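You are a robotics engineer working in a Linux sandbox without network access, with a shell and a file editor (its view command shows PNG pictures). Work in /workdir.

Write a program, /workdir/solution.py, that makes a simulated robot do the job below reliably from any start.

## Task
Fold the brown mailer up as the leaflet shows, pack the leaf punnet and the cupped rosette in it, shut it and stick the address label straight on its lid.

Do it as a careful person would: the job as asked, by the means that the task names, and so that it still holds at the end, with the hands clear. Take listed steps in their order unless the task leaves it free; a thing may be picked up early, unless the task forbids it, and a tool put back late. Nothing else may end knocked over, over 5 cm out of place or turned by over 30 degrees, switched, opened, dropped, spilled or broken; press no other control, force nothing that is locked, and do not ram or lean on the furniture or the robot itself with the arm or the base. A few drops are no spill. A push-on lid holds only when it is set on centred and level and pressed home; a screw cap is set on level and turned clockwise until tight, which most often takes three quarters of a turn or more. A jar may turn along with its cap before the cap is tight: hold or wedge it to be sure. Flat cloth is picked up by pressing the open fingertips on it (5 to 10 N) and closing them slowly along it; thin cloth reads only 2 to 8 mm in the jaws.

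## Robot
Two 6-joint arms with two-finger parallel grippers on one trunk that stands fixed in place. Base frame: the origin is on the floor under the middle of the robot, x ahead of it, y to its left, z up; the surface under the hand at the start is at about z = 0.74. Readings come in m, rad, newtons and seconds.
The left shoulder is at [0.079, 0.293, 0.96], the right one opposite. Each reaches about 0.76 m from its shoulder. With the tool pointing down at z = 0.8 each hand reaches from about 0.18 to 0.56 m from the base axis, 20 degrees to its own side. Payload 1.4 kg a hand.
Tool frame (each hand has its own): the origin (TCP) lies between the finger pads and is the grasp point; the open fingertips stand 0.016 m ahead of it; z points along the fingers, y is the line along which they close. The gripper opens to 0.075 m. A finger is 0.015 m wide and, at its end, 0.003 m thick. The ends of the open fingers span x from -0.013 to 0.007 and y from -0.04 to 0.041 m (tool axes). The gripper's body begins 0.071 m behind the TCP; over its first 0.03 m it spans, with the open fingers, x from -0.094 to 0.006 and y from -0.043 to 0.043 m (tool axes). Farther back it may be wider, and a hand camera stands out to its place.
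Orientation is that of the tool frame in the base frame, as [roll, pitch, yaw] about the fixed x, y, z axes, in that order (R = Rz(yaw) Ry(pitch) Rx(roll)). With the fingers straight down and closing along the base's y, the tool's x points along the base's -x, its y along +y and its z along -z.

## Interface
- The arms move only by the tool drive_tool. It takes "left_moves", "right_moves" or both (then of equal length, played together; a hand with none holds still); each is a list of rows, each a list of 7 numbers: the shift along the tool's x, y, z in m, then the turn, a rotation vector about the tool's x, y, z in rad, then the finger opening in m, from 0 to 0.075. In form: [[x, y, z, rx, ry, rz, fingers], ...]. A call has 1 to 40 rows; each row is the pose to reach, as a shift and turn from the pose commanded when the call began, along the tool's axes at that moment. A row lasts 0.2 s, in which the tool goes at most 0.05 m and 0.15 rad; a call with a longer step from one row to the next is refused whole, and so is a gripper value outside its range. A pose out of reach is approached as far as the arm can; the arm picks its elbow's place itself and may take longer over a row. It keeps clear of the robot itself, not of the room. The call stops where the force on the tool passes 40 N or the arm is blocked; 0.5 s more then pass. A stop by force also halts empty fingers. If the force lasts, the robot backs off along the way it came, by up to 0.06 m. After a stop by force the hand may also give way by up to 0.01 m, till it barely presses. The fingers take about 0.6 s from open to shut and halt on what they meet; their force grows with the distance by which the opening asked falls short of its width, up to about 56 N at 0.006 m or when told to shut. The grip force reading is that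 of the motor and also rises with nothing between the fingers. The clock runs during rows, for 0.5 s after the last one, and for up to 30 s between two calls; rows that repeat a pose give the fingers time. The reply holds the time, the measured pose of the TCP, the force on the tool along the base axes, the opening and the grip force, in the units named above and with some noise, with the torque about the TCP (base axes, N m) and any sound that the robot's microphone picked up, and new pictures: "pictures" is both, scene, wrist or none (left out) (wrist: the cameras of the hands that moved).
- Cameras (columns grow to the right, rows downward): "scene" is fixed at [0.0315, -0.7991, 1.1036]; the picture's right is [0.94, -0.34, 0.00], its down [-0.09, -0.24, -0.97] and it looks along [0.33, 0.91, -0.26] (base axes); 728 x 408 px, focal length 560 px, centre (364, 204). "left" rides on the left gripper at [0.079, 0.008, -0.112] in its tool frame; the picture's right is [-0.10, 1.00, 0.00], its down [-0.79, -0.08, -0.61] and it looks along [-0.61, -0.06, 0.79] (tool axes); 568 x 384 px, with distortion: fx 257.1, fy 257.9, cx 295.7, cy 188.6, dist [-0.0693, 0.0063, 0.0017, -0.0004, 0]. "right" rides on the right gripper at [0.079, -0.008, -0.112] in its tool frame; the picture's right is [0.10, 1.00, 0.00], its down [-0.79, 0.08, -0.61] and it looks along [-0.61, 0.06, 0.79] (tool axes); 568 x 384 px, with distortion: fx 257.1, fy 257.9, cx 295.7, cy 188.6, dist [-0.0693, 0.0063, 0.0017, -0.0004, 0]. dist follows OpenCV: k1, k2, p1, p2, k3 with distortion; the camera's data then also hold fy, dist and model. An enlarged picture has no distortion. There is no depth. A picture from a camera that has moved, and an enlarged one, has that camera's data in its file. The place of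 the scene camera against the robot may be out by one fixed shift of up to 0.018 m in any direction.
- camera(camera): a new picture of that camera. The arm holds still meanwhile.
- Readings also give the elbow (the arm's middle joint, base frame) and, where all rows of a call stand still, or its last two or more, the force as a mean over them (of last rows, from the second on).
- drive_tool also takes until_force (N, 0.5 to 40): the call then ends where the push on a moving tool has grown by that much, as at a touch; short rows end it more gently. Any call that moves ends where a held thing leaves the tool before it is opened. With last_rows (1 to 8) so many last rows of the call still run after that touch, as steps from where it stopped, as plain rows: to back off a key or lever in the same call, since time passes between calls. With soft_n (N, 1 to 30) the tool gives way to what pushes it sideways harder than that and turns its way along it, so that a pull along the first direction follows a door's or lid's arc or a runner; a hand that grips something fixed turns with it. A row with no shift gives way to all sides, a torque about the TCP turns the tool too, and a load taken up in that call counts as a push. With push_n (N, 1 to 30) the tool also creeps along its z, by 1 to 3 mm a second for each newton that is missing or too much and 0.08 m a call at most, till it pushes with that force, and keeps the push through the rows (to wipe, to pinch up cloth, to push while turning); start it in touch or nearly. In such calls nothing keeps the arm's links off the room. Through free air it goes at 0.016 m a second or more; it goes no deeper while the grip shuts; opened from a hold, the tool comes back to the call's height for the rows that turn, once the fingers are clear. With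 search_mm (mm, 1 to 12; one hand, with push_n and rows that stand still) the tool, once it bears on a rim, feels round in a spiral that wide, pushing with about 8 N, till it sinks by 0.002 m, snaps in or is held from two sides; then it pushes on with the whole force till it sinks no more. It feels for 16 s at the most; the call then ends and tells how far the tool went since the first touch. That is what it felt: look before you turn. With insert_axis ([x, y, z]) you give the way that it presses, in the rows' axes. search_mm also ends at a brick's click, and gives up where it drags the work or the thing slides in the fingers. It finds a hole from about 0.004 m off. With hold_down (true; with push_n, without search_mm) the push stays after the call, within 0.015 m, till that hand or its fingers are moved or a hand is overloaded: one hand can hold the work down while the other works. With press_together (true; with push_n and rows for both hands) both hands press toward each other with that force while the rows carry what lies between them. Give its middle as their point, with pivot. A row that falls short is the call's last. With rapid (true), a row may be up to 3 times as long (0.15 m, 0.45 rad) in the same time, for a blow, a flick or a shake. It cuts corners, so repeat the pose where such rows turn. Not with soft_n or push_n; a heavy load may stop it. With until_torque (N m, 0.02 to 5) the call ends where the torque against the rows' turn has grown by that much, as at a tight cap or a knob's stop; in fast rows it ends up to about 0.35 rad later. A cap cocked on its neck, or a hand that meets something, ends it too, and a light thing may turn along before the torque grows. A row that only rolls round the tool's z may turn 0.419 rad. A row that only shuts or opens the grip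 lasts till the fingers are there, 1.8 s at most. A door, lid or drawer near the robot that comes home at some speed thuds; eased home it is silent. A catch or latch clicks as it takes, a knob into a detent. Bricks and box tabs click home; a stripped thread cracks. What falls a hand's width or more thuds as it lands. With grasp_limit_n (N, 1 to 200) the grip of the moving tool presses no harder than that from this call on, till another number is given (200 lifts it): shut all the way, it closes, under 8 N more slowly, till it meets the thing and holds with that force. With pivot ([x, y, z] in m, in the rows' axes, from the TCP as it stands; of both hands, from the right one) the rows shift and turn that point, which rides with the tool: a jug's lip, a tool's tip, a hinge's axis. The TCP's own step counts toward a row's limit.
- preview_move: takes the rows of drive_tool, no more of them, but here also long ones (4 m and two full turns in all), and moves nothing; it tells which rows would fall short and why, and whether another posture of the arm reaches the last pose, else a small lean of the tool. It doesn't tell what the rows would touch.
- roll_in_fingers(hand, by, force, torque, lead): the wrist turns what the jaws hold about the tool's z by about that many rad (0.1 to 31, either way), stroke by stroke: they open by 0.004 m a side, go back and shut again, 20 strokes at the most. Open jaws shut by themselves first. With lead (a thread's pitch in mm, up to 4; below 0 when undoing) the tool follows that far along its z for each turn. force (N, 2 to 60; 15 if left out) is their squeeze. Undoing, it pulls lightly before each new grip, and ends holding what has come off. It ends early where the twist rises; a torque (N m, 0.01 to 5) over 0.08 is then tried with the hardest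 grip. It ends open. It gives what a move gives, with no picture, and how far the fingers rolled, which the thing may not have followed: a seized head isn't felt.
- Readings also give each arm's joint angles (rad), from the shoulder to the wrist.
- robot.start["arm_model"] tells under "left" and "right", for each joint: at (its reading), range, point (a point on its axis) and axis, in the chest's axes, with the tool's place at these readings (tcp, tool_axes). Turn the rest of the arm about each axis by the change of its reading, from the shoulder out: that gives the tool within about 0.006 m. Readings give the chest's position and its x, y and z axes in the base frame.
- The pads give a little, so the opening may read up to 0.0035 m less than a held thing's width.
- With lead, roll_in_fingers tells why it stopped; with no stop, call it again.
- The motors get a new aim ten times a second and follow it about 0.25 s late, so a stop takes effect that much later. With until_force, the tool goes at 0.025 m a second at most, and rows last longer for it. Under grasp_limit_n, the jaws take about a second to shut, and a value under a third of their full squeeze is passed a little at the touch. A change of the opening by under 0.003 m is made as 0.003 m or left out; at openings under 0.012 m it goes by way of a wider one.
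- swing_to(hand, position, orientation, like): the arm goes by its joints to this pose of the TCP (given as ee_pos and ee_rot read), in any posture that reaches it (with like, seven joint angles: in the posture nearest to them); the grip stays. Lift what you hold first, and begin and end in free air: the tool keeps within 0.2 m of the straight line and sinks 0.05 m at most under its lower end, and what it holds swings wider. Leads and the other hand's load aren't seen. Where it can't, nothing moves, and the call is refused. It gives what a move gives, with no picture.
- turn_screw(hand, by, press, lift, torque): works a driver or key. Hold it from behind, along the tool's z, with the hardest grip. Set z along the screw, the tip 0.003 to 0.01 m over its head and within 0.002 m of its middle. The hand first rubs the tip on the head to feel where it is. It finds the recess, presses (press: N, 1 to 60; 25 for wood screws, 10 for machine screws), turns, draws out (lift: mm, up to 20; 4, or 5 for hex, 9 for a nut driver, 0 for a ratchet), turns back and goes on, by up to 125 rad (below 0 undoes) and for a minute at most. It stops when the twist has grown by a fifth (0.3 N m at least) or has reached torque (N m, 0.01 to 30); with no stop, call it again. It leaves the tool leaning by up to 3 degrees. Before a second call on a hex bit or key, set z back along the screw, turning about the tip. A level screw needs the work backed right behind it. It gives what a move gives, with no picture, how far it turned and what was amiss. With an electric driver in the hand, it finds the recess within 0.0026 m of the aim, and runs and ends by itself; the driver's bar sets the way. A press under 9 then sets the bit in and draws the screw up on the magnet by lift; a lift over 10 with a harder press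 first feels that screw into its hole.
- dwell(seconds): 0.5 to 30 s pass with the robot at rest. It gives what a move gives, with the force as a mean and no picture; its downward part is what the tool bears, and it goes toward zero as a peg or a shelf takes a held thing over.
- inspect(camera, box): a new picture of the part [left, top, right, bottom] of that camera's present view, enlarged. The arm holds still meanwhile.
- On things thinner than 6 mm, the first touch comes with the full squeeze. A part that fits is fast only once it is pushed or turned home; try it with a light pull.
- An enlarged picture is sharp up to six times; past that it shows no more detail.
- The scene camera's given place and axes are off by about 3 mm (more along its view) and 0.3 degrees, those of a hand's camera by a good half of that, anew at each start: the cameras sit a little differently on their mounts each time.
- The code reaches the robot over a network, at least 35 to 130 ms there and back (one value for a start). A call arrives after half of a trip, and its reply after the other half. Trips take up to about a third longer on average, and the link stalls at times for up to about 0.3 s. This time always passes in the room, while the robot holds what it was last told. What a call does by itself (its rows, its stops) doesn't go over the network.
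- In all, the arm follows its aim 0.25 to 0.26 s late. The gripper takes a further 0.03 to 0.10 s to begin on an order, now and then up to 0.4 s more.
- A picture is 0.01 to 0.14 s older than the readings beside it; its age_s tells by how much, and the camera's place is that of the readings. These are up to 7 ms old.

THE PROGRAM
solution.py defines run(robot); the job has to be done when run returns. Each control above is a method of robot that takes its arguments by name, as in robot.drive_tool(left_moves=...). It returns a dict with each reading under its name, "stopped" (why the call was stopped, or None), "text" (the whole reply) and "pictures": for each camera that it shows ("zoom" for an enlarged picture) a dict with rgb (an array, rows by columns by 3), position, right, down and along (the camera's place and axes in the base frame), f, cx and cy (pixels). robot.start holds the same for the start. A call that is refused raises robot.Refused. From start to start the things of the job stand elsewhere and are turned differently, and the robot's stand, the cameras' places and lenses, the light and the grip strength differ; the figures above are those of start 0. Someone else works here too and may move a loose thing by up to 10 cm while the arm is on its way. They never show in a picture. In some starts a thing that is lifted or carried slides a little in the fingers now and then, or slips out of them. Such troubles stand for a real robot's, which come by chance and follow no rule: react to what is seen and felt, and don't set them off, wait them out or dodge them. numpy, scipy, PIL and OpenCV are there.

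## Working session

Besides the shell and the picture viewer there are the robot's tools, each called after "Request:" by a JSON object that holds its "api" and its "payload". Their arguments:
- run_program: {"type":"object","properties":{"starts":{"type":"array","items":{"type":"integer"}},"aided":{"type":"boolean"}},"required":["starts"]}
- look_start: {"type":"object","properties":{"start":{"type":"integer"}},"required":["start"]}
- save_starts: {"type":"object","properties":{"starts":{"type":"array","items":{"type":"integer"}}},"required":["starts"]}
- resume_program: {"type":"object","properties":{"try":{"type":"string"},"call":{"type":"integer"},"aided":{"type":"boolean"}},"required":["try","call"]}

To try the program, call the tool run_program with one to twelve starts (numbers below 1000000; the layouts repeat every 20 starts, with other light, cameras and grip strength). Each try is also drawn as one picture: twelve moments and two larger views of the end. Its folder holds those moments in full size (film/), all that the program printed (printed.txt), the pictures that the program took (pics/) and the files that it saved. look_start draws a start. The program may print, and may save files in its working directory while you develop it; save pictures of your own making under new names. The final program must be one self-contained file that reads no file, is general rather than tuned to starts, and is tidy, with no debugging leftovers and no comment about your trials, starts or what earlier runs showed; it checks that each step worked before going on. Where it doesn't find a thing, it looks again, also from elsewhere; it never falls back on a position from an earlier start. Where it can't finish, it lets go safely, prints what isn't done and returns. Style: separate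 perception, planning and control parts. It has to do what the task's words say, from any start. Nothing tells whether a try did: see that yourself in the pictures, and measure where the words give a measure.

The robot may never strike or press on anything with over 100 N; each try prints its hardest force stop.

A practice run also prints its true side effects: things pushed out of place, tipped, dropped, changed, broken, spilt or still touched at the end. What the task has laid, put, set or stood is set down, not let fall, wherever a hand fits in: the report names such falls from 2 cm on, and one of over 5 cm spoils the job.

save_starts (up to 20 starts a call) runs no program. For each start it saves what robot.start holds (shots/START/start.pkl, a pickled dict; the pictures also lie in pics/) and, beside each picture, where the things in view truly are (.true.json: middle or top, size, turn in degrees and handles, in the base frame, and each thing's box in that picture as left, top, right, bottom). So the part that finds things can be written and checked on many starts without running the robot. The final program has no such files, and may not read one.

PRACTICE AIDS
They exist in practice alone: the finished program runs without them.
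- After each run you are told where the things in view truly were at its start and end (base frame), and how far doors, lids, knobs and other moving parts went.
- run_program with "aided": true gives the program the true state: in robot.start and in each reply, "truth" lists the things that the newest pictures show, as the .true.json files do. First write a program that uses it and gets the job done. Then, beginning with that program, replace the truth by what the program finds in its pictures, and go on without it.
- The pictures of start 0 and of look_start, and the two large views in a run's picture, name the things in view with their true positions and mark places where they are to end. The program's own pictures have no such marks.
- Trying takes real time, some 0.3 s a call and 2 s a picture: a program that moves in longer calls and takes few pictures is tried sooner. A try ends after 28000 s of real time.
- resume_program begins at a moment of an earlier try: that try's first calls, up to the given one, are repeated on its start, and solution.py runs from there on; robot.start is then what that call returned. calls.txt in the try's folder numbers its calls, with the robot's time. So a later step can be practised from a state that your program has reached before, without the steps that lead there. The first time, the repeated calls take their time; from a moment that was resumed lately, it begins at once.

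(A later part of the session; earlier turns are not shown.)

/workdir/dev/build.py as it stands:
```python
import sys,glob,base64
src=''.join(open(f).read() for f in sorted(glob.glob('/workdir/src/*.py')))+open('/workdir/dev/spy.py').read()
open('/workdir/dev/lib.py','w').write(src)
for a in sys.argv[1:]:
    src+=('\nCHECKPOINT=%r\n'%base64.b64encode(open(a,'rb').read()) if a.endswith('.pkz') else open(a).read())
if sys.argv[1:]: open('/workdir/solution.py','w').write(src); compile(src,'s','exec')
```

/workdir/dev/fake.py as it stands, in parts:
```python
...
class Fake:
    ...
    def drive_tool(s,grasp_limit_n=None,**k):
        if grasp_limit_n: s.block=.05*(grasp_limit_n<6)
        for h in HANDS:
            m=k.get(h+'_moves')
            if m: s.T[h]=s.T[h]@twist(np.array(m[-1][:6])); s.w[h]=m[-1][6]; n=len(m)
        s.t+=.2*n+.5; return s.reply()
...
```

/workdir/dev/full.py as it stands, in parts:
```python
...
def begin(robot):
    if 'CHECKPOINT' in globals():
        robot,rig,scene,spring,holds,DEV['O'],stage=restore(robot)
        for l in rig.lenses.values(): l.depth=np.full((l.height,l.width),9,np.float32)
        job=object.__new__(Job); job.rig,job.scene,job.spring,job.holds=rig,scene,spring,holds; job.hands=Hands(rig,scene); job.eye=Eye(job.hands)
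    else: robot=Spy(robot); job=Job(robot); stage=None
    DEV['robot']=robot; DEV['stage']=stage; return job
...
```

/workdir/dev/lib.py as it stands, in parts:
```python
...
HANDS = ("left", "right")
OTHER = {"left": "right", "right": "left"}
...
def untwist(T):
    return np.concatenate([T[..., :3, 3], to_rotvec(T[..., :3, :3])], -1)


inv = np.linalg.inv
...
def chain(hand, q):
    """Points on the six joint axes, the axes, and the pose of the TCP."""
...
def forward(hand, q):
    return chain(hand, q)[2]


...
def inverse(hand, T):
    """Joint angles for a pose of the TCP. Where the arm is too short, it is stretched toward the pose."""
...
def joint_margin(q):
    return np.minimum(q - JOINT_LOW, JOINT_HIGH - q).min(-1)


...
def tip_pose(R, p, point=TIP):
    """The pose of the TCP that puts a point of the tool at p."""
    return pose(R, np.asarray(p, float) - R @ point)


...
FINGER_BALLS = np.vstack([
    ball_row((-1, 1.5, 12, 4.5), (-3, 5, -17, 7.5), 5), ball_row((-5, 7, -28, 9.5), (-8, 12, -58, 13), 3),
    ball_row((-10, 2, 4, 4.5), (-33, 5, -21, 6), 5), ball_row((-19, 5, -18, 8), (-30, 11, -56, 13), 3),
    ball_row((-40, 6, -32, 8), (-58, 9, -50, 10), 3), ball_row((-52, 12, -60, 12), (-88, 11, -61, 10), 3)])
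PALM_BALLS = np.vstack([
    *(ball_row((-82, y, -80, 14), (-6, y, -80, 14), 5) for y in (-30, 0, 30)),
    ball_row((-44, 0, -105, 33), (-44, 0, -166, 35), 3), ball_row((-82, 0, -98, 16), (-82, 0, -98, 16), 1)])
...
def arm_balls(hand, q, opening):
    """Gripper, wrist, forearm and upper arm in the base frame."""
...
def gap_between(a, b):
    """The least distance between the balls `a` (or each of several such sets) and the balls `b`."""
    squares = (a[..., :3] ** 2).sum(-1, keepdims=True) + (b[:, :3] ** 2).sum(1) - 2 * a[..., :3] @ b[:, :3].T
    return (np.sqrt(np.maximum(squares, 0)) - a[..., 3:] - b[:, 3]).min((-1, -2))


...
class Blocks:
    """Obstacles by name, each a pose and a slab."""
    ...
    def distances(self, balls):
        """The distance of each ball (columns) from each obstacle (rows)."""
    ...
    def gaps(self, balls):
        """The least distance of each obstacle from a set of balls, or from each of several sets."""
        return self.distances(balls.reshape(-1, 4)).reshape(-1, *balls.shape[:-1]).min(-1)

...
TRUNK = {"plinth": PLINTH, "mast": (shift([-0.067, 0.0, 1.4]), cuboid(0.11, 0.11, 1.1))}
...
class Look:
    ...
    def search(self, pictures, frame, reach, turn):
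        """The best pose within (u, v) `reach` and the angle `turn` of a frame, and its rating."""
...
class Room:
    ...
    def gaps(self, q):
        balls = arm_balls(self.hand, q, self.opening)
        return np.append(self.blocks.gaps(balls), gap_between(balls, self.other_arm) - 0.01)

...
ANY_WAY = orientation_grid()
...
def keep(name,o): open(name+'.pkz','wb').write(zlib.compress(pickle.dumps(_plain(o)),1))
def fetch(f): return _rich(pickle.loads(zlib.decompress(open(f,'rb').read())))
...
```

```bash
cd /workdir; cat runs/099_start0/dev.txt; ls runs/099_start0 runs/098_start0 runs/097_start0; cat runs/097_start0/dev.txt | tail -30; cat dev/r1.py
```

```text
#68 scoop  t=194
  site (290 40 -85) 4.8
  site (290 0 -100) 4.5
  #81 track r2 s=0.64  (291 1 0 -105.1) | -0.9 0.6 -0.7 -0.0°   
  site (290 40 -85) 9.2
  site (291 1 -105) 1.0
  #82 left stroke on base cost 0.1 
     #87 [-27. -13.   1.] [-25. -12.   2.] lag [-1. -2.  1.] w75  (291 1 0 -105.1)
  #90 track r2 s=0.64  (291 1 0 -105.1) | 0.2 -0.2 -0.5 0.0°   
  #90 right stroke on right wing cost 9.1 
     #97 [ 91. 206.   4.] [ 94. 202.   4.] lag [-3.  4.  0.] w75  (291 0 0 -105.0)
     #99 [ 90. 206.  -1.] [ 94. 202.  -1.] lag [-4.  5.  0.] w74  (291 0 0 -105.0)
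     #101 [ 88. 196.  -1.] [ 92. 194.  -1.] lag [-5.  1.  1.] w75  (291 0 0 -105.0)
     #103 [ 87. 196.  -1.] [ 92. 194.  -1.] lag [-5.  2.  1.] w75 B=6 L=4 (291 0 0 -105.1)
     #105 [ 87. 194.  -1.] [ 92. 194.  -1.] lag [-4. -0.  3.] w75 B=6 L=5 (291 0 0 -105.1)
     #107 [ 87. 197.  -1.] [ 92. 194.  -1.] lag [-3.  1.  2.] w75 B=5 L=5 rw=3 (291 0 0 -105.2)
     #109 [ 89. 198.  -2.] [ 92. 194.  -1.] lag [-2.  2.  3.] w75 B=11 L=8 rw=7 (291 0 0 -105.1)
     #111 [ 88. 197.  -3.] [ 91. 192.  -1.] lag [-2.  5.  1.] w75 B=22 L=11 rw=11 (291 0 0 -105.1)
     #113 [ 87. 194.  -4.] [ 89. 185.  -1.] lag [-1. 10.  1.] w75 B=41 L=11 rw=11 (291 0 0 -105.2)
     #116 [ 86. 184.  -1.] [ 86. 175.  -1.] lag [ 0. 10.  3.] w75 B=58 L=12 rw=19 (290 1 0 -105.2)
     #118 [166. 210.   3.] [165. 204.  34.] lag [ 0.  3. -0.] w75 B=29 rw=8 (290 1 0 -105.2)
  !! 126 None ['right hand out of reach, approached as far as the arm can: row 13 (row 13: the arm would meet the other arm; short by 0.01 m and 0.07 rad)']
  #126 track r4 s=0.56 B=29 rw=8 (290 0 0 -105.2) | 0.2 0.5 -0.8 -0.0°   the right arm was stopped on its way
#126 sweep  t=321
  site (335 -20 -90) 4.8
  site (335 -20 -90) 4.7
  #144 track r2 s=0.59 B=27 rw=8 (324 -17 0 -93.9) | -0.1 0.9 -0.9 0.1°   
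  site (325 -17 -94) 1.4
  site (325 -17 -94) 1.6
  #144 right stroke on back cost 1.2 
     #149 [30. 80.  3.] [45. 63.  2.] lag [-14.  14.   6.] w74 B=24 rw=8 (329 -17 20 -94.0) tilt u0 v23
  #149 left stroke on front cost 12.0 {'other arm': 2}
     #156 [ -44. -125.   -3.] [ -45. -124.   -8.] lag [ 1. -1.  0.] w50 B=24 lo=3 ro=3 rw=8 (329 -17 20 -93.9) tilt u0 v23
     #158 [ -43. -115.    4.] [ -45. -113.   -2.] lag [ 2. -3.  2.] w50 B=24 lo=3 ro=3 rw=8 (329 -17 20 -93.9) tilt u0 v23
     #160 [ -43. -117.    2.] [ -45. -113.   -2.] lag [ 2. -6. -3.] w50 F=24 B=25 lo=3 ro=4 rw=8 (329 -17 20 -94.1) tilt u-0 v24
     #162 [ -44. -110.  -14.] [ -45. -113.   -2.] lag [ 0. -9. -2.] w24 F=105 B=24 lo=3 ro=4 rfe=-5 rw=8 (329 -17 20 -94.2) tilt u0 v23
     #164 [ -53. -166.  -23.] [ -55. -165.   19.] lag [ 1. -0.  1.] w51 F=54 B=24 ro=3 rw=8 (329 -17 20 -94.2) tilt u-0 v23
  #167 right stroke on right inner cost 0.1 
     #173 [166.  -3.   2.] [175.   0.   2.] lag [-10.  -6.   1.] w60 F=54 B=24 rw=8 (323 -16 -0 -94.2)
  #182 track l5 s=0.55 F=54 B=24 rw=8 (323 -16 0 -94.2) | 0.3 0.1 -1.2 0.1° B+2 L-2  
#182 set_back  t=449
  #182 left stroke on back cost 6.0 
     #192 [-93. 216.   4.] [-92. 214.   0.] lag [-1.  2.  3.] w0 F=53 B=24 rw=8 (323 -16 -0 -94.2)
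     #194 [-81. 205.   5.] [-79. 207.   0.] lag [-2. -1.  1.] w0 F=53 B=24 rw=8 (323 -16 -0 -94.2)
     #196 [-84. 208.   9.] [-79. 203.   0.] lag [-4.  3.  9.] w0 F=53 B=37 rw=8 (323 -16 0 -94.2)
     #198 [-82. 211.   8.] [-79. 203.   0.] lag [-3.  6.  8.] w0 F=54 B=50 L=4 rw=8 (323 -16 -0 -94.2)
     #200 [-80. 214.   3.] [-79. 203.   0.] lag [-1.  9. 11.] w0 F=53 B=63 L=8 rw=8 (323 -16 -0 -94.2)
     #202 [-77. 211.  -2.] [-79. 203.   0.] lag [3. 9. 8.] w0 F=53 B=76 L=11 rw=-17 (323 -16 -0 -94.1)
     #204 [-72. 171.   4.] [-76. 170.  -4.] lag [ 3. 15.  2.] w0 F=53 B=84 L=10 rw=-30 (323 -16 -0 -94.1)
     #206 [-62. 139.  -2.] [-66. 135.  -4.] lag [ 3. 30.  9.] w0 F=53 B=84 L=8 rw=8 (316 -15 -0 -92.1)
     #208 [-53. 100.  -8.] [-55. 102.  -3.] lag [-1. 28.  9.] w0 F=53 B=84 L=7 rw=8 (311 -15 -0 -90.5)
     #211 [-51.  87. -10.] [-55.  98.  -3.] lag [ 2. 34.  7.] w0 F=53 B=84 L=9 rw=8 (309 -15 -0 -90.1)
     #213 [-140.  177.   27.] [-150.  160.  -28.] lag [-3.  0.  0.] w0 F=53 B=42 rw=-14 (302 -14 -0 -88.0)
  #222 track l5 s=0.50 F=53 B=42 rw=-14 (302 -14 -0 -88.1) | 0.1 1.7 -0.8 0.5° rw+22 F-2 B+5 L-5 BAD 
  spring back top 145 rest 42.3 share 0.311
#222 set_back  t=522
  #222 left stroke on back cost 1.2 
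     #230 [-94. 212.   0.] [-92. 214.   0.] lag [-2. -2. -1.] w0 F=53 B=42 rw=-14 (303 -14 -0 -88.1)
     #232 [-78. 207.   2.] [-79. 207.   0.] lag [ 1. -1.  1.] w0 F=53 B=42 rw=-14 (303 -14 -0 -88.1)
     #234 [-77. 203.  -3.] [-79. 203.   0.] lag [ 2. -5.  2.] w0 F=53 B=71 L=4 rw=-14 (303 -14 -0 -88.1)
     #236 [-77. 202.  -4.] [-79. 203.   0.] lag [ 2.  3. -1.] w0 F=53 B=81 L=8 rw=-26 (303 -14 -0 -88.1)
     #238 [-70. 173.   6.] [-76. 170.  -4.] lag [ 6. 22.  2.] w0 F=53 B=80 L=12 rw=-26 (302 -14 0 -88.1)
     #240 [-58. 146.   4.] [-66. 135.  -4.] lag [ 7. 41. 15.] w0 F=53 B=79 L=15 rw=-27 (300 -14 -0 -87.5)
     #242 [-50. 111.  -6.] [-55. 102.  -3.] lag [ 4. 40. 17.] w0 F=53 B=79 L=15 rw=-14 (295 -15 0 -86.0)
     #245 [-49.  95.  -9.] [-55.  98.  -3.] lag [ 6. 44. 13.] w0 F=53 B=80 L=15 rw=-14 (293 -15 -0 -85.4)
     #247 [-141.  179.   26.] [-150.  160.  -28.] lag [-3.  3. -0.] w0 F=53 B=42 L=4 rw=-19 (282 -15 -0 -82.1)
  #256 track l5 s=0.46 F=53 B=42 L=4 rw=-19 (282 -15 -0 -82.3) | 1.0 1.1 -1.0 -0.3° rw+5 F-3 B+7 L-9 T-2 BAD 
  spring back top 145 rest 42.5 share 0.313
#256 set_back  t=594
  #256 left stroke on back cost 1.1 
     #263 [-92. 212.  -0.] [-92. 214.   0.] lag [-0. -1. -1.] w0 F=53 B=42 L=4 rw=-19 (282 -15 -0 -82.3)
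     #265 [-79. 204.   2.] [-79. 207.   0.] lag [-0. -3. -1.] w0 F=53 B=42 L=4 rw=-19 (282 -15 -0 -82.3)
     #267 [-78. 204.  -3.] [-79. 203.   0.] lag [ 2. -3.  3.] w0 F=53 B=69 L=6 rw=-19 (282 -15 -0 -82.4)
     #269 [-77. 203.  -3.] [-79. 203.   0.] lag [ 2.  6. -1.] w0 F=53 B=75 L=16 lw=4 rw=-34 (282 -15 -0 -82.4)
     #271 [-69. 175.  18.] [-76. 170.  -4.] lag [ 7. 20.  6.] w0 F=53 B=76 L=21 rw=-47 (283 -15 -0 -82.4)
     #273 [-58. 134.  -0.] [-66. 135.  -4.] lag [ 8. 17.  3.] w0 F=53 B=98 L=16 rbe=-9 rw=-19 (282 -15 0 -82.4)
     #275 [-49. 111.  -5.] [-55. 102.  -3.] lag [ 6. 27. 19.] w0 F=53 B=99 L=13 rbe=-13 rw=-19 (282 -15 -0 -82.4)
     #278 [-49. 108.  -5.] [-55.  98.  -3.] lag [ 6. 20. 26.] w0 F=53 B=112 L=8 rbe=-37 rw=-19 (282 -15 0 -82.3)
     #280 [-152.  143.  -62.] [-150.  160.  -28.] lag [-2.  0. -1.] w0 F=53 B=103 L=13 rbe=-29 rw=-55 (282 -15 0 -82.3)
  #289 track l5 s=0.49 F=53 B=102 L=13 rbe=-29 rw=-54 (283 -15 0 -82.4) | 0.8 -0.3 -0.3 0.3° rbe+29 rw+35 BAD 
  spring back top 145 rest 102.2 share 0.752
#289 end real 672 t=667
runs/097_start0:
calls.txt
ck_0068.pkz
ck_0112.pkz
ck_0124.pkz
ck_0158.pkz
ck_0168.pkz
dev.txt
film
film.png
lk_0052.pkz
lk_0054.pkz
lk_0056.pkz
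lk_0058.pkz
lk_0060.pkz
lk_0062.pkz
lk_0064.pkz
lk_0066.pkz
lk_0068.pkz
log.txt
pics
printed.txt
solution.py
tr_0082.pkz
tr_0088.pkz
tr_0112.pkz
tr_0124.pkz
tr_0129.pkz
tr_0158.pkz
tr_0168.pkz

runs/098_start0:
calls.txt
ck_0068.pkz
dev.txt
film
film.png
log.txt
pics
printed.txt
solution.py
tr_0081.pkz
tr_0089.pkz
tr_0130.pkz

runs/099_start0:
calls.txt
ck_0068.pkz
ck_0126.pkz
ck_0182.pkz
ck_0222.pkz
ck_0256.pkz
ck_0289.pkz
dev.txt
film
film.png
log.txt
pics
printed.txt
solution.py
tr_0081.pkz
tr_0090.pkz
tr_0126.pkz
tr_0144.pkz
tr_0182.pkz
tr_0222.pkz
tr_0256.pkz
tr_0289.pkz
  #124 track r5 s=0.61 B=19 L=5 rw=31 (289 -17 0 -105.5) | 0.4 0.5 -1.0 0.1° rw-2 T-5 BAD 
#124 scoop  t=371
  site (290 20 -85) 4.2
  site (289 -17 -105) 1.1
  #124 left stroke on base cost 0.2 
  #129 track r2 s=0.58 B=19 L=5 rw=31 (289 -17 0 -105.5) | 0.2 0.1 -0.4 0.2°   
  #129 right stroke on right wing cost 4.7 
  !! 158 None ["right hand out of reach, approached as far as the arm can: row 23 (row 23: the arm would meet the robot's body; short by 0.004 m and 0.052 rad)"]
  #158 track r3 s=0.59 B=21 L=6 rw=38 (289 -18 0 -105.6) | -0.6 0.9 -0.9 0.1° rw-5 B+2 L-2 BAD the right arm was stopped on its way
#158 scoop  t=472
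  site (290 20 -85) 4.2
  site (289 -18 -106) 1.3
  !! 159 None ['right hand out of reach, approached as far as the arm can: row 25 (row 25: joint 4 at its end (1 is at the shoulder); short by 0.01 m and 0.07 rad)']
  TROUBLE the right arm was stopped on its way
  #168 track r4 s=0.55 B=21 L=6 rw=38 (289 -18 0 -105.6) | 0.5 0.6 -1.2 0.1° rw-4 B+4 L-3 T-6 lw-3 BAD 
Traceback (most recent call last):
  File "solution.py", line 2757, in go_on
    DEV['stage']=n; stages[n]()
                    ~~~~~~~~~^^
  File "solution.py", line 2349, in raise_walls
    self.achieve("back", 22, self.scoop)
    ~~~~~~~~~~~~^^^^^^^^^^^^^^^^^^^^^^^^
  File "solution.py", line 2253, in achieve
    self.repeat(f"the {name} fold", lambda: self.mailer.degrees(name) >= least, step, family(name), tries)
    ~~~~~~~~~~~^^^^^^^^^^^^^^^^^^^^^^^^^^^^^^^^^^^^^^^^^^^^^^^^^^^^^^^^^^^^^^^^^^^^^^^^^^^^^^^^^^^^^^^^^^^
  File "solution.py", line 2265, in repeat
    raise Trouble(f"{what} did not work")
<run_path>.Trouble: the back fold did not work

#168 end real 451 t=509
WATCH=1; STOP_AFTER='raising the walls'
```

```bash
cd /workdir; grep -A22 '^#126 ' runs/099_start0/log.txt | cut -c1-330; grep -h 'out of reach' runs/*/log.txt | cut -c1-260 | sort | uniq | tail -12; grep -h -i 'commanded' runs/*/log.txt | cut -c1-200 | sed 's/[0-9.]\+/N/g' | sort | uniq -c | sort -rn | head
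```

```text
#126 drive_tool {'right_moves': 40}
time: 320.9
left_ee_pos: [0.2845, 0.0264, 0.7583]
left_ee_rot: [-3.126, -0.004, -2.4]
left_contact_force: [-0.6, 0.9, 26.5]
left_moment: [-0.18, -0.05, -0.05]
left_grip_width: 0.0749
left_grip_force: 0.0
left_joint angles: [0.756, 0.613, 0.0, 1.981, 0.534, 1.566, 1.499]
left_elbow: [0.185, 0.182, 1.1759]
right_ee_pos: [0.2422, -0.043, 1.0489]
right_ee_rot: [-2.623, 0.421, -1.998]
right_contact_force: [-1.8, -0.3, -1.7]
right_moment: [-0.03, -0.03, -0.01]
right_grip_width: 0.0747
right_grip_force: 0.0
right_joint angles: [1.223, -0.016, 0.0, 1.653, 1.127, 2.121, 0.086]
right_elbow: [0.0649, -0.285, 1.224]
right hand out of reach, approached as far as the arm can: row 13 (row 13: the arm would meet the other arm; short by 0.01 m and 0.07 rad)
right joints allow a turn about the tool's z of: [0.0, -0.698]
chest position: [-0.0002, 0.0001, 0.9599]
chest axes: [[1.0, 0.0, 0.0003], [0.0, 1.0, 0.0], [-0.0003, 0.0, 1.0]]
#127 drive_tool {'left_moves': 5}
left hand out of reach, approached as far as the arm can: row 6 (row 6: the arm would meet the other arm; short by 0.012 m and 0.087 rad)
right hand out of reach, approached as far as the arm can: row 1 (row 1: the arm would meet the robot's body; short by 0.039 m and 0.122 rad)
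right hand out of reach, approached as far as the arm can: row 13 (row 13: the arm would meet the other arm; short by 0.01 m and 0.07 rad)
right hand out of reach, approached as far as the arm can: row 2 (row 2: the arm would meet the other arm; short by 0.005 m and 0.017 rad)
right hand out of reach, approached as far as the arm can: row 21 (row 21: the arm would meet the robot's body; short by 0.004 m and 0.052 rad)
right hand out of reach, approached as far as the arm can: row 22 (row 22: the arm would meet the robot's body; short by 0.005 m and 0.07 rad)
right hand out of reach, approached as far as the arm can: row 23 (row 23: the arm would meet the robot's body; short by 0.004 m and 0.052 rad)
right hand out of reach, approached as far as the arm can: row 24 (row 24: joint 4 at its end (1 is at the shoulder); short by 0.006 m and 0.052 rad)
right hand out of reach, approached as far as the arm can: row 25 (row 25: joint 4 at its end (1 is at the shoulder); short by 0.01 m and 0.07 rad)
right hand out of reach, approached as far as the arm can: row 5 (row 5: the arm would meet the robot's body; short by 0.015 m and 0.052 rad)
right hand out of reach, approached as far as the arm can: row 6 (row 6: the arm would meet the robot's body; short by 0.006 m and 0.017 rad)
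right hand out of reach, approached as far as the arm can: row 7 (row 7: the arm would meet the other arm; short by 0.004 m and 0.0 rad)
      3 stopped in row N (right hand): the held thing left the tool; the commanded pose is now the measured one
      2 stopped in row N (right hand): the force on the tool passed its limit at N N (the readings are from after the stop); the commanded pose is now the measured one
      2 stopped in row N (left hand): the held thing left the tool; the commanded pose is now the measured one
      1 stopped in row N (left hand): the force on the tool passed its limit at N N (the readings are from after the stop); the commanded pose is now the measured one
      1 stopped in row N (left hand): the arm was blocked; the commanded pose is now the measured one
      1 stopped in row N (left hand): the arm was blocked (forearm on something outside); the commanded pose is now the measured one
```

```bash
cd /workdir; sed -n 124,129p runs/099_start0/calls.txt | cut -c1-250; sed -n 156,161p runs/097_start0/calls.txt | cut -c1-250; grep -h -A1 '^#15[6-9] ' runs/097_start0/log.txt; grep -h 'out of reach' runs/*/log.txt | cut -c1-260 | sort | uniq | wc -l
```

```text
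124 313.9 s drive_tool
125 314.0 s inspect
126 320.9 s drive_tool
127 322.6 s drive_tool
128 324.0 s drive_tool
129 326.6 s drive_tool
156 463.9 s drive_tool
157 463.9 s inspect
158 471.9 s drive_tool
159 479.7 s drive_tool
160 481.1 s drive_tool
161 482.7 s drive_tool
#156 drive_tool {'right_moves': 10}
time: 463.9
--
#157 inspect {'camera': 'right', 'box': 4}
1.46 times; it has an f, cx and cy of its own
#158 drive_tool {'right_moves': 24}
time: 471.9
--
#159 drive_tool {'right_moves': 28}
time: 479.7
21
```

```bash
cd /workdir/dev; cat > r2.py <<'E'
def run(robot):
    job=begin(robot); r=job.rig.robot
    def short(x): print('\n'.join(l[:260] for l in x['text'].split('\n') if any(k in l for k in('time','right_ee','reach','short','row','swing','posture'))),'|',[k for k in x if not k.startswith(('left','right'))])
    short(robot.start)
    x=r.preview_move(right_moves=[[0,0,0.01,0,0,0,.075]]); print(x['text'][:400]); print({k:v for k,v in x.items() if k!='text' and k!='truth'})
    x=r.preview_move(right_moves=[[0.01*k,0.01*k,0.01*k,0,0,0,.075] for k in range(1,30)]); print(x['text'][:900])
    x=r.preview_move(right_moves=[[0.01*k,-0.01*k,0.0,0,0,0,.075] for k in range(1,30)],left_moves=[[0,0,0,0,0,0,.075]]*29); print(x['text'][:900])
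    s=robot.start
    try: short(r.swing_to(hand='right',position=s['right_ee_pos'],orientation=s['right_ee_rot']))
    except Exception as e: print('REF',e)
    short(r.drive_tool(right_moves=[[0,0,0,0,0,0,.075]]*3))
E
python3 build.py full.py r2.py ../runs/099_start0/ck_0126.pkz
```

```text
(no output)
```

Request:
{"api": "resume_program", "payload": {"try": "099_start0", "call": 126, "aided": true}}

```text
start 0: the program ran to its end; ended at 323 s after 5 calls; force stops 0; side effects: post box is still touched; post box front is still touched; picture: runs/100_start0/film.png
truly, at the start (base frame, m): brown mailer middle [0.26, -0.028, 0.741], turned -127.0 degrees; leaf punnet middle [0.474, 0.295, 0.76], turned 32.0 degrees; brown mailer inside top [0.263, -0.03, 0.743], turned -127.0 degrees; cupped rosette middle [0.421, 0.38, 0.763], turned 32.0 degrees; address label middle [0.339, -0.344, 0.815], turned -90.0 degrees; brown mailer back wall middle [0.324, -0.077, 0.741], turned to -0.0 degrees (shut 90.0, open 0.0); brown mailer right back ear middle [0.262, -0.156, 0.741], turned to 0.0 degrees (shut 90.0, open 0.0); brown mailer left inner wall middle [0.371, 0.119, 0.741], turned to -0.0 degrees (shut 90.0, open 0.0); brown mailer lid middle [0.387, -0.124, 0.741], turned to -0.0 degrees (shut 90.0, open 0.0); brown mailer right lid wing middle [0.329, -0.2, 0.741], turned to 0.0 degrees (shut 90.0, open 0.0); brown mailer left wall top middle [0.35, 0.092, 0.741], turned to -0.0 degrees (shut 90.0, open 0.0); brown mailer right outer wall middle [0.19, -0.12, 0.741], turned to -0.0 degrees (shut 90.0, open 0.0); brown mailer left outer wall middle [0.329, 0.064, 0.741], turned to -0.0 degrees (shut 90.0, open 0.0); brown mailer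 left front ear middle [0.258, 0.101, 0.741], turned to -0.0 degrees (shut 90.0, open 0.0); brown mailer tuck flap middle [0.447, -0.17, 0.741], turned to -0.0 degrees (shut 90.0, open 0.0); brown mailer left back ear middle [0.384, 0.005, 0.741], turned to 0.0 degrees (shut 90.0, open 0.0)
truly, at the end (base frame, m): brown mailer middle [0.295, 0.001, 0.741], turned -105.0 degrees; leaf punnet middle [0.474, 0.295, 0.76], turned 32.0 degrees; brown mailer inside top [0.299, 0.0, 0.743], turned -105.0 degrees; cupped rosette middle [0.421, 0.38, 0.763], turned 32.0 degrees; address label middle [0.339, -0.344, 0.815], turned -90.0 degrees; brown mailer front wall middle [0.218, 0.023, 0.742], turned to 0.0 degrees (shut 90.0, open 0.0); brown mailer left outer wall middle [0.325, 0.112, 0.742], turned to 0.0 degrees (shut 90.0, open 0.0); brown mailer back wall middle [0.369, -0.019, 0.757], turned to 28.9 degrees (shut 90.0, open 0.0); brown mailer left front ear middle [0.245, 0.12, 0.742], turned to 0.0 degrees (shut 90.0, open 0.0); brown mailer left back ear middle [0.394, 0.079, 0.756], turned to 0.0 degrees (shut 90.0, open 0.0); brown mailer left wall top middle [0.334, 0.146, 0.742], turned to -0.1 degrees (shut 90.0, open 0.0); brown mailer right outer wall middle [0.264, -0.11, 0.742], turned to 0.0 degrees (shut 90.0, open 0.0); brown mailer right front ear middle [0.192, -0.075, 0.742], turned to 0.0 degrees (shut 90.0, open 0.0); brown mailer right back ear middle [0.341, -0.116, 0.756], turned to 0.1 degrees (shut 90.0, open 0.0); brown mailer left inner wall middle [0.343, 0.179, 0.741], turned to 0.1 degrees (shut 90.0, open 0.0); brown mailer lid middle [0.435, -0.037, 0.795], turned to 0.8 degrees (shut 90.0, open 0.0)
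truly, parts that move: brown mailer back wall turns from 90 (shut) to 0 (open) degrees: -0 at the start, -0 to 58.2 on the way, 28.9 at the end; brown mailer right back ear turns from 90 (shut) to 0 (open) degrees: 0 at the start, 0 to 0.1 on the way, 0.1 at the end; brown mailer left inner wall turns from 90 (shut) to 0 (open) degrees: -0 at the start, -0 to 0.1 on the way, 0.1 at the end; brown mailer lid turns from 90 (shut) to 0 (open) degrees: -0 at the start, -0 to 11.8 on the way, 0.8 at the end; brown mailer right lid wing turns from 90 (shut) to 0 (open) degrees: 0 at the start, 0 to 19.1 on the way, 8.2 at the end; brown mailer left wall top turns from 90 (shut) to 0 (open) degrees: -0 at the start, -0.1 to -0 on the way, -0.1 at the end; brown mailer right outer wall turns from 90 (shut) to 0 (open) degrees: -0 at the start, -0 to -0 on the way, 0 at the end; brown mailer left outer wall turns from 90 (shut) to 0 (open) degrees: -0 at the start, -0 to -0 on the way, 0 at the end
time: 320.9
right_ee_pos: [0.2424, -0.043, 1.0489]
right_ee_rot: [-2.623, 0.42, -1.999]
right hand out of reach, approached as far as the arm can: row 13 (row 13: the arm would meet the other arm; short by 0.01 m and 0.07 rad) | ['stopped', 'text', 'time', 'chest position', 'chest axes', 'truth', 'pictures', 'arm_model']
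every row is in reach
{'stopped': None, 'every row is in reach': '', 'pictures': {}}
right hand would fall short: row 11, 12, 13, 14, 15, 16, 17, 18, 19, 20, 21, 22, 23, 24, 25, 26, 27, 28, 29 (row 11: the arm would meet the robot's body; short by 0.007 m and 0.0 rad; no clear posture reaches the last pose from here)
every row is in reach
time: 321.9
right_ee_pos: [0.2419, -0.0418, 1.0499]
right_ee_rot: [-2.627, 0.424, -1.998] | ['stopped', 'text', 'time', 'chest position', 'chest axes', 'truth', 'pictures']
time: 323.1
right_ee_pos: [0.2419, -0.0418, 1.0498]
right_ee_rot: [-2.627, 0.424, -1.998] | ['stopped', 'text', 'time', 'chest position', 'chest axes', 'truth', 'pictures']
```

```bash
cd /workdir/dev; cat > r2.py <<'E'
def run(robot):
    job=begin(robot); r=job.rig.robot; rng=np.random.default_rng(1); out=[]
    def target(h,lo,hi):
        while True:
            T=tip_pose(ANY_WAY[rng.integers(len(ANY_WAY))],rng.uniform(lo,hi)); q=inverse(h,T)
            if joint_margin(q)>0.15: return q
    trunk=Blocks(TRUNK)
    for k in range(420):
        while True:
            if k%3==2:
                h=HANDS[k//3%2]; Q={h:target(h,(.15,-.3,.75),(.36,.3,1.1)),OTHER[h]:inverse(OTHER[h],job.rig[OTHER[h]].commanded)}
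                if trunk.gaps(arm_balls(h,Q[h],.04)[:-5]).min()<0.01: break
            else:
                Q={'left':target('left',(.25,-.1,.75),(.5,.2,.85)),'right':target('right',(.25,-.2,.75),(.5,.1,.85 if k%3 else 1.1))}
                if -.03<gap_between(*(arm_balls(h,Q[h],.04) for h in HANDS))<0.02: break
        ts=1-(1-np.arange(1,41)/40)**2; W={h:float(rng.choice([0,.04,.075])) for h in HANDS}
        qs={h:inverse(h,job.rig[h].commanded)+np.outer(ts,Q[h]-inverse(h,job.rig[h].commanded)) for h in HANDS}
        mv={h+'_moves':[[*map(float,untwist(inv(job.rig[h].commanded)@forward(h,q))),W[h]] for q in qs[h]] for h in HANDS}
        try: out.append((qs,W,r._r.preview_move(**mv)['text']))
        except robot.Refused as e: out.append((qs,W,'REF '+str(e)))
    keep('prev',out)
E
python3 build.py full.py r2.py ../runs/097_start0/ck_0068.pkz
```

```text
(no output)
```

Request:
{"api": "resume_program", "payload": {"try": "097_start0", "call": 68, "aided": true}}

```text
start 0: the program ran to its end; ended at 225 s after 420 calls; force stops 0; side effects: none; picture: runs/101_start0/film.png
truly, at the start (base frame, m): brown mailer middle [0.26, -0.028, 0.741], turned -127.0 degrees; leaf punnet middle [0.474, 0.295, 0.76], turned 32.0 degrees; brown mailer inside top [0.263, -0.03, 0.743], turned -127.0 degrees; cupped rosette middle [0.421, 0.38, 0.763], turned 32.0 degrees; address label middle [0.339, -0.344, 0.815], turned -90.0 degrees; brown mailer back wall middle [0.324, -0.077, 0.741], turned to -0.0 degrees (shut 90.0, open 0.0); brown mailer right back ear middle [0.262, -0.156, 0.741], turned to 0.0 degrees (shut 90.0, open 0.0); brown mailer left inner wall middle [0.371, 0.119, 0.741], turned to -0.0 degrees (shut 90.0, open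 0.0); brown mailer lid middle [0.387, -0.124, 0.741], turned to -0.0 degrees (shut 90.0, open 0.0); brown mailer right lid wing middle [0.329, -0.2, 0.741], turned to 0.0 degrees (shut 90.0, open 0.0); brown mailer left wall top middle [0.35, 0.092, 0.741], turned to -0.0 degrees (shut 90.0, open 0.0); brown mailer right outer wall middle [0.19, -0.12, 0.741], turned to -0.0 degrees (shut 90.0, open 0.0); brown mailer left outer wall middle [0.329, 0.064, 0.741], turned to -0.0 degrees (shut 90.0, open 0.0); brown mailer left front ear middle [0.258, 0.101, 0.741], turned to -0.0 degrees (shut 90.0, open 0.0); brown mailer tuck flap middle [0.447, -0.17, 0.741], turned to -0.0 degrees (shut 90.0, open 0.0); brown mailer left back ear middle [0.384, 0.005, 0.741], turned to 0.0 degrees (shut 90.0, open 0.0)
truly, at the end (base frame, m): brown mailer middle [0.26, -0.028, 0.741], turned -127.0 degrees; leaf punnet middle [0.474, 0.295, 0.76], turned 32.0 degrees; brown mailer inside top [0.263, -0.03, 0.743], turned -127.0 degrees; cupped rosette middle [0.421, 0.38, 0.763], turned 32.0 degrees; address label middle [0.339, -0.344, 0.815], turned -90.0 degrees; small brown potting board middle [0.447, 0.337, 0.746], turned 32.0 degrees; label feeder middle [0.386, -0.343, 0.777], turned -90.0 degrees; brown mailer right lid wing middle [0.329, -0.2, 0.741], turned to 0.0 degrees (shut 90.0, open 0.0); brown mailer right back ear middle [0.262, -0.156, 0.741], turned to 0.0 degrees (shut 90.0, open 0.0); brown mailer tuck flap middle [0.447, -0.17, 0.741], turned to -0.0 degrees (shut 90.0, open 0.0); brown mailer lid middle [0.387, -0.124, 0.741], turned to -0.0 degrees (shut 90.0, open 0.0); brown mailer left inner wall middle [0.371, 0.119, 0.741], turned to -0.0 degrees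 (shut 90.0, open 0.0); brown mailer right inner wall middle [0.149, -0.174, 0.741], turned to -0.0 degrees (shut 90.0, open 0.0); brown mailer right wall top middle [0.169, -0.147, 0.741], turned to -0.0 degrees (shut 90.0, open 0.0); brown mailer back wall middle [0.324, -0.077, 0.741], turned to -0.0 degrees (shut 90.0, open 0.0); brown mailer right outer wall middle [0.19, -0.12, 0.741], turned to -0.0 degrees (shut 90.0, open 0.0)
truly, parts that move: brown mailer back wall turns from 90 (shut) to 0 (open) degrees: -0 at the start, -0 to -0 on the way, -0 at the end; brown mailer right back ear turns from 90 (shut) to 0 (open) degrees: 0 at the start, 0 to 0 on the way, 0 at the end; brown mailer left inner wall turns from 90 (shut) to 0 (open) degrees: -0 at the start, -0 to -0 on the way, -0 at the end; brown mailer lid turns from 90 (shut) to 0 (open) degrees: -0 at the start, -0 to -0 on the way, -0 at the end; brown mailer right lid wing turns from 90 (shut) to 0 (open) degrees: 0 at the start, 0 to 0 on the way, 0 at the end; brown mailer left wall top turns from 90 (shut) to 0 (open) degrees: -0 at the start, -0 to -0 on the way, -0 at the end; brown mailer right outer wall turns from 90 (shut) to 0 (open) degrees: -0 at the start, -0 to -0 on the way, -0 at the end; brown mailer left outer wall turns from 90 (shut) to 0 (open) degrees: -0 at the start, -0 to -0 on the way, -0 at the end
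```

```bash
cd /workdir/dev; cat > p1.py <<'E'
from lib import *
out=fetch('../runs/101_start0/prev.pkz')
nf=len(FINGER_BALLS)*2; npalm=len(PALM_BALLS); nc=6
parts=['fin']*nf+['palm']*npalm+['cam']*nc+['wrist']*4+['fore']*6+['upper']*5
trunk=Blocks(TRUNK); rows=[]; import collections
for qs,W,t in out:
    m=re.findall(r'(left|right) hand would fall short: .*?\(row (\d+): ([^;]*);',t)
    first=min(((int(k)-1,h,w) for h,k,w in m),default=(40,None,t[:20]))
    G=[];Tg=[]
    for k in range(min(first[0]+1,40)):
        a,b=(arm_balls(h,qs[h][k],W[h]) for h in HANDS); D=np.linalg.norm(a[:,None,:3]-b[:,:3],axis=2)-a[:,None,3]-b[:,3]; i,j=np.unravel_index(D.argmin(),D.shape); G.append((D.min()*1000,'-'.join(sorted([parts[i],parts[j]]))))
        d=[trunk.distances(x[:-5]) for x in (a,b)]; d=min(d,key=np.min); i,j=np.unravel_index(d.argmin(),d.shape); Tg.append((d.min()*1000,trunk.names[i]+'-'+parts[j]))
    rows.append((first,G,Tg))
print(collections.Counter(r[0][2] for r in rows))
for why,idx in(('other arm',1),("robot's body",2)):
    hit=collections.defaultdict(list); ok=collections.defaultdict(list)
    for r in rows:
        if why in r[0][2]: hit[r[idx][-1][1]].append(round(r[idx][-1][0]))
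        g=r[idx][:r[0][0]]
        if g: g=min(g); ok[g[1]].append(round(g[0]))
    for k in hit: print(why,k,'hit',sorted(hit[k])[::-1][:22],'| ok',sorted(ok[k])[:8])
E
python3 p1.py
```

```text
Counter({'every row is in reac': 176, "the arm would meet the robot's body": 134, 'the arm would meet the other arm': 104, 'joint 4 at its end (1 is at the shoulder)': 6})
other arm fin-palm hit [33, 32, 29, 22, 20, 18, 12, 12, 2, 2, -6, -13, -19] | ok [-37, -28, -26, -25, -24, -24, -24, -22]
other arm wrist-wrist hit [11, -4, -5, -7, -7, -7, -8, -8, -10, -11, -11, -12, -12, -12, -12, -13, -15, -17, -17, -19, -20, -20] | ok [-69, -30, -28, -28, -23, -23, -23, -19]
other arm fin-wrist hit [18, 12, 9, 7, 2, 1, 1, -1, -3, -5, -6, -7, -12, -15, -20] | ok [-46, -45, -43, -40, -39, -39, -29, -23]
other arm cam-palm hit [-15] | ok [-22, -22, -20, -17, -16, -13, 3, 11]
other arm palm-wrist hit [28, 17, 7, 7, 5, 5, -3, -7, -7, -8, -9, -10, -11, -11, -11, -12, -13, -13, -14, -14, -15, -18] | ok [-75, -62, -55, -53, -36, -34, -29, -22]
other arm fore-wrist hit [22, 20, -6, -7, -18] | ok [-16, -11, -8, -5, -5, -4, -3, 11]
other arm upper-wrist hit [14, -3, -30] | ok [-17, -16, -2, 3, 12, 16, 20, 26]
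other arm fore-upper hit [0] | ok []
other arm fin-fin hit [-10] | ok [-21, -19, -18, -17, -16, -15, -11, -7]
other arm palm-palm hit [-17] | ok [-25, -16, -3, -2, -2, 17, 21]
other arm cam-wrist hit [-7, -15] | ok [-52, -46, -32, -24, -12, -5, -2, -1]
other arm fin-fore hit [-2] | ok [-17, -15, -7, -4, 2]
robot's body plinth-cam hit [-6, -7, -7, -8, -8, -9, -9, -9, -9, -10, -10, -10, -10, -10, -11, -11, -11, -11, -11, -11, -11, -12] | ok [-43, -15, -15, -14, -12, -11, -10, -10]
robot's body plinth-palm hit [22, 15, 13, 5, 4, 3, 3, 3, 2, 1, -5, -8, -8, -9, -9, -9, -11, -13, -13, -13, -13, -15] | ok [-18, -17, -16, -15, -15, -14, -14, -13]
robot's body plinth-fin hit [71, 47, 33, 23, 21, 16, 16, 16, 16, 16, 15, 13, 12, 12, 10, 10, 7, 6, 5, 4, 3, 3] | ok [-13, -11, -10, -9, -9, -7, -7, -7]
robot's body plinth-wrist hit [-6, -27] | ok [-22, -11, -9, -5, 5, 26, 27, 35]
robot's body mast-wrist hit [-6, -11, -23] | ok [-20, -6, -4, 2]
```

```bash
cd /workdir/dev; cat >> p1.py <<'E'
print()
for (qs,W,t),r in zip(out,rows):
    if "body" in r[0][2] and r[2][-1][0]>8:
        k,h,_=r[0]; T=forward(h,qs[h][k]); P=chain(h,qs[h][k])[0]; print(h[0],k,round(r[2][-1][0]),r[2][-1][1],'tcp',(T[:3,3]*1000).round(),'z',T[:3,2],'x',T[:3,0],W[h],'q',qs[h][k],re.search(r'short by[^;]*',t)[0][8:])
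E
python3 p1.py | tail -22
```

```text
robot's body plinth-wrist hit [-6, -27] | ok [-22, -11, -9, -5, 5, 26, 27, 35]
robot's body mast-wrist hit [-6, -11, -23] | ok [-20, -6, -4, 2]

l 22 13 plinth-palm tcp [233. 270. 763.] z [-0.46  0.46 -0.76] x [0.63 0.77 0.09] 0.0 q [-0.57  0.69  2.19  0.96  1.43  1.6 ]  0.005 m and 0.017 rad
r 10 47 plinth-fin tcp [ 220. -254.  916.] z [ 0.42 -0.22 -0.88] x [-0.68 -0.72 -0.15] 0.04 q [ 0.77 -0.44  2.48  0.93  2.04 -0.05]  0.006 m and 0.07 rad
l 22 12 plinth-fin tcp [189. 299. 879.] z [ 0.01 -0.2  -0.98] x [ 0.07 -0.98  0.2 ] 0.0 q [ 0.55 -0.39  2.6   1.03  1.75 -1.09]  0.003 m and 5.079 rad
r 26 13 plinth-fin tcp [ 195. -252.  783.] z [-0.39 -0.73 -0.56] x [-0.42 -0.4   0.81] 0.0 q [ 0.71  0.96  1.97  1.15  1.88 -0.04]  0.006 m and 0.035 rad
r 23 12 plinth-fin tcp [ 196. -152.  857.] z [-0.56 -0.18 -0.81] x [-0.67 -0.47  0.57] 0.0 q [0.65 0.59 1.87 1.28 1.37 0.03]  0.003 m and 0.017 rad
r 23 10 plinth-fin tcp [ 194. -253.  812.] z [-0.56 -0.21 -0.8 ] x [-0.67 -0.45  0.59] 0.0 q [ 0.38  0.59  2.14  1.05  1.55 -0.18]  0.006 m and 0.052 rad
r 16 16 plinth-fin tcp [ 193. -247.  875.] z [-0.08  0.35 -0.93] x [-0.96 -0.29 -0.03] 0.0 q [ 0.03 -0.19  2.47  0.93  1.21 -0.27]  0.008 m and 0.105 rad
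r 20 23 plinth-fin tcp [ 195. -169.  886.] z [ 0.63  0.08 -0.77] x [-0.06 -0.99 -0.15] 0.0 q [ 1.37 -0.39  2.66  0.62  2.22 -0.17]  0.005 m and 0.035 rad
l 34 16 plinth-fin tcp [197. 240. 846.] z [-0.39  0.72 -0.58] x [-0.69  0.19  0.7 ] 0.0 q [-0.68  0.75  1.96  1.35  1.25 -0.3 ]  0.003 m and 0.017 rad
r 27 16 plinth-fin tcp [172. -92. 894.] z [ 0.56 -0.36 -0.74] x [-0.73 -0.65 -0.23] 0.0 q [1.4  0.31 1.97 1.2  2.23 0.88]  0.008 m and 0.035 rad
r 30 16 plinth-fin tcp [201. 125. 824.] z [-0.47  0.24 -0.85] x [ 0.38 -0.81 -0.44] 0.0 q [ 1.12  0.88  1.21  1.04  1.02 -0.96]  0.007 m and 0.017 rad
r 15 33 plinth-fin tcp [ 210. -270.  925.] z [ 0.51 -0.13 -0.85] x [-0.58 -0.78 -0.23] 0.075 q [ 0.77 -0.7   2.57  0.95  2.04 -0.19]  0.003 m and 0.035 rad
l 15 71 plinth-fin tcp [235. 303. 932.] z [ 0.35  0.21 -0.91] x [-0.92  0.27 -0.29] 0.075 q [-0.27 -0.52  2.42  0.94  1.28  0.02]  0.003 m and 0.017 rad
l 27 10 plinth-fin tcp [216. 270. 791.] z [-0.14 -0.54 -0.83] x [-0.25 -0.79  0.56] 0.04 q [ 0.46  0.44  2.49  0.63  2.01 -0.72]  0.003 m and 0.052 rad
l 26 22 plinth-palm tcp [250.  23. 879.] z [ 0.7   0.02 -0.71] x [0.16 0.97 0.19] 0.0 q [-1.37  0.35  2.08  0.55  0.81  0.51]  0.009 m and 0.017 rad
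r 32 15 plinth-palm tcp [ 246. -115.  878.] z [ 0.83  0.28 -0.49] x [ 0.17 -0.95 -0.27] 0.0 q [ 1.35 -0.17  2.87 -0.31  2.41 -0.59]  0.005 m and 0.035 rad
l 26 15 plinth-fin tcp [241. 271. 876.] z [ 0.6   0.5  -0.62] x [-0.52  0.84  0.17] 0.04 q [-0.96 -0.04  2.63  0.65  0.68  0.09]  0.004 m and 0.035 rad
r 16 16 plinth-fin tcp [ 206. -307.  855.] z [ 0.16 -0.06 -0.99] x [-0.89 -0.44 -0.12] 0.04 q [ 0.14 -0.39  2.64  0.74  1.65 -0.32]  0.005 m and 0.052 rad
r 31 21 plinth-fin tcp [202.  11. 858.] z [-0.3   0.5  -0.82] x [-0.31 -0.86 -0.41] 0.0 q [ 0.91  0.31  2.04  0.54  1.   -0.34]  0.006 m and 0.017 rad
```

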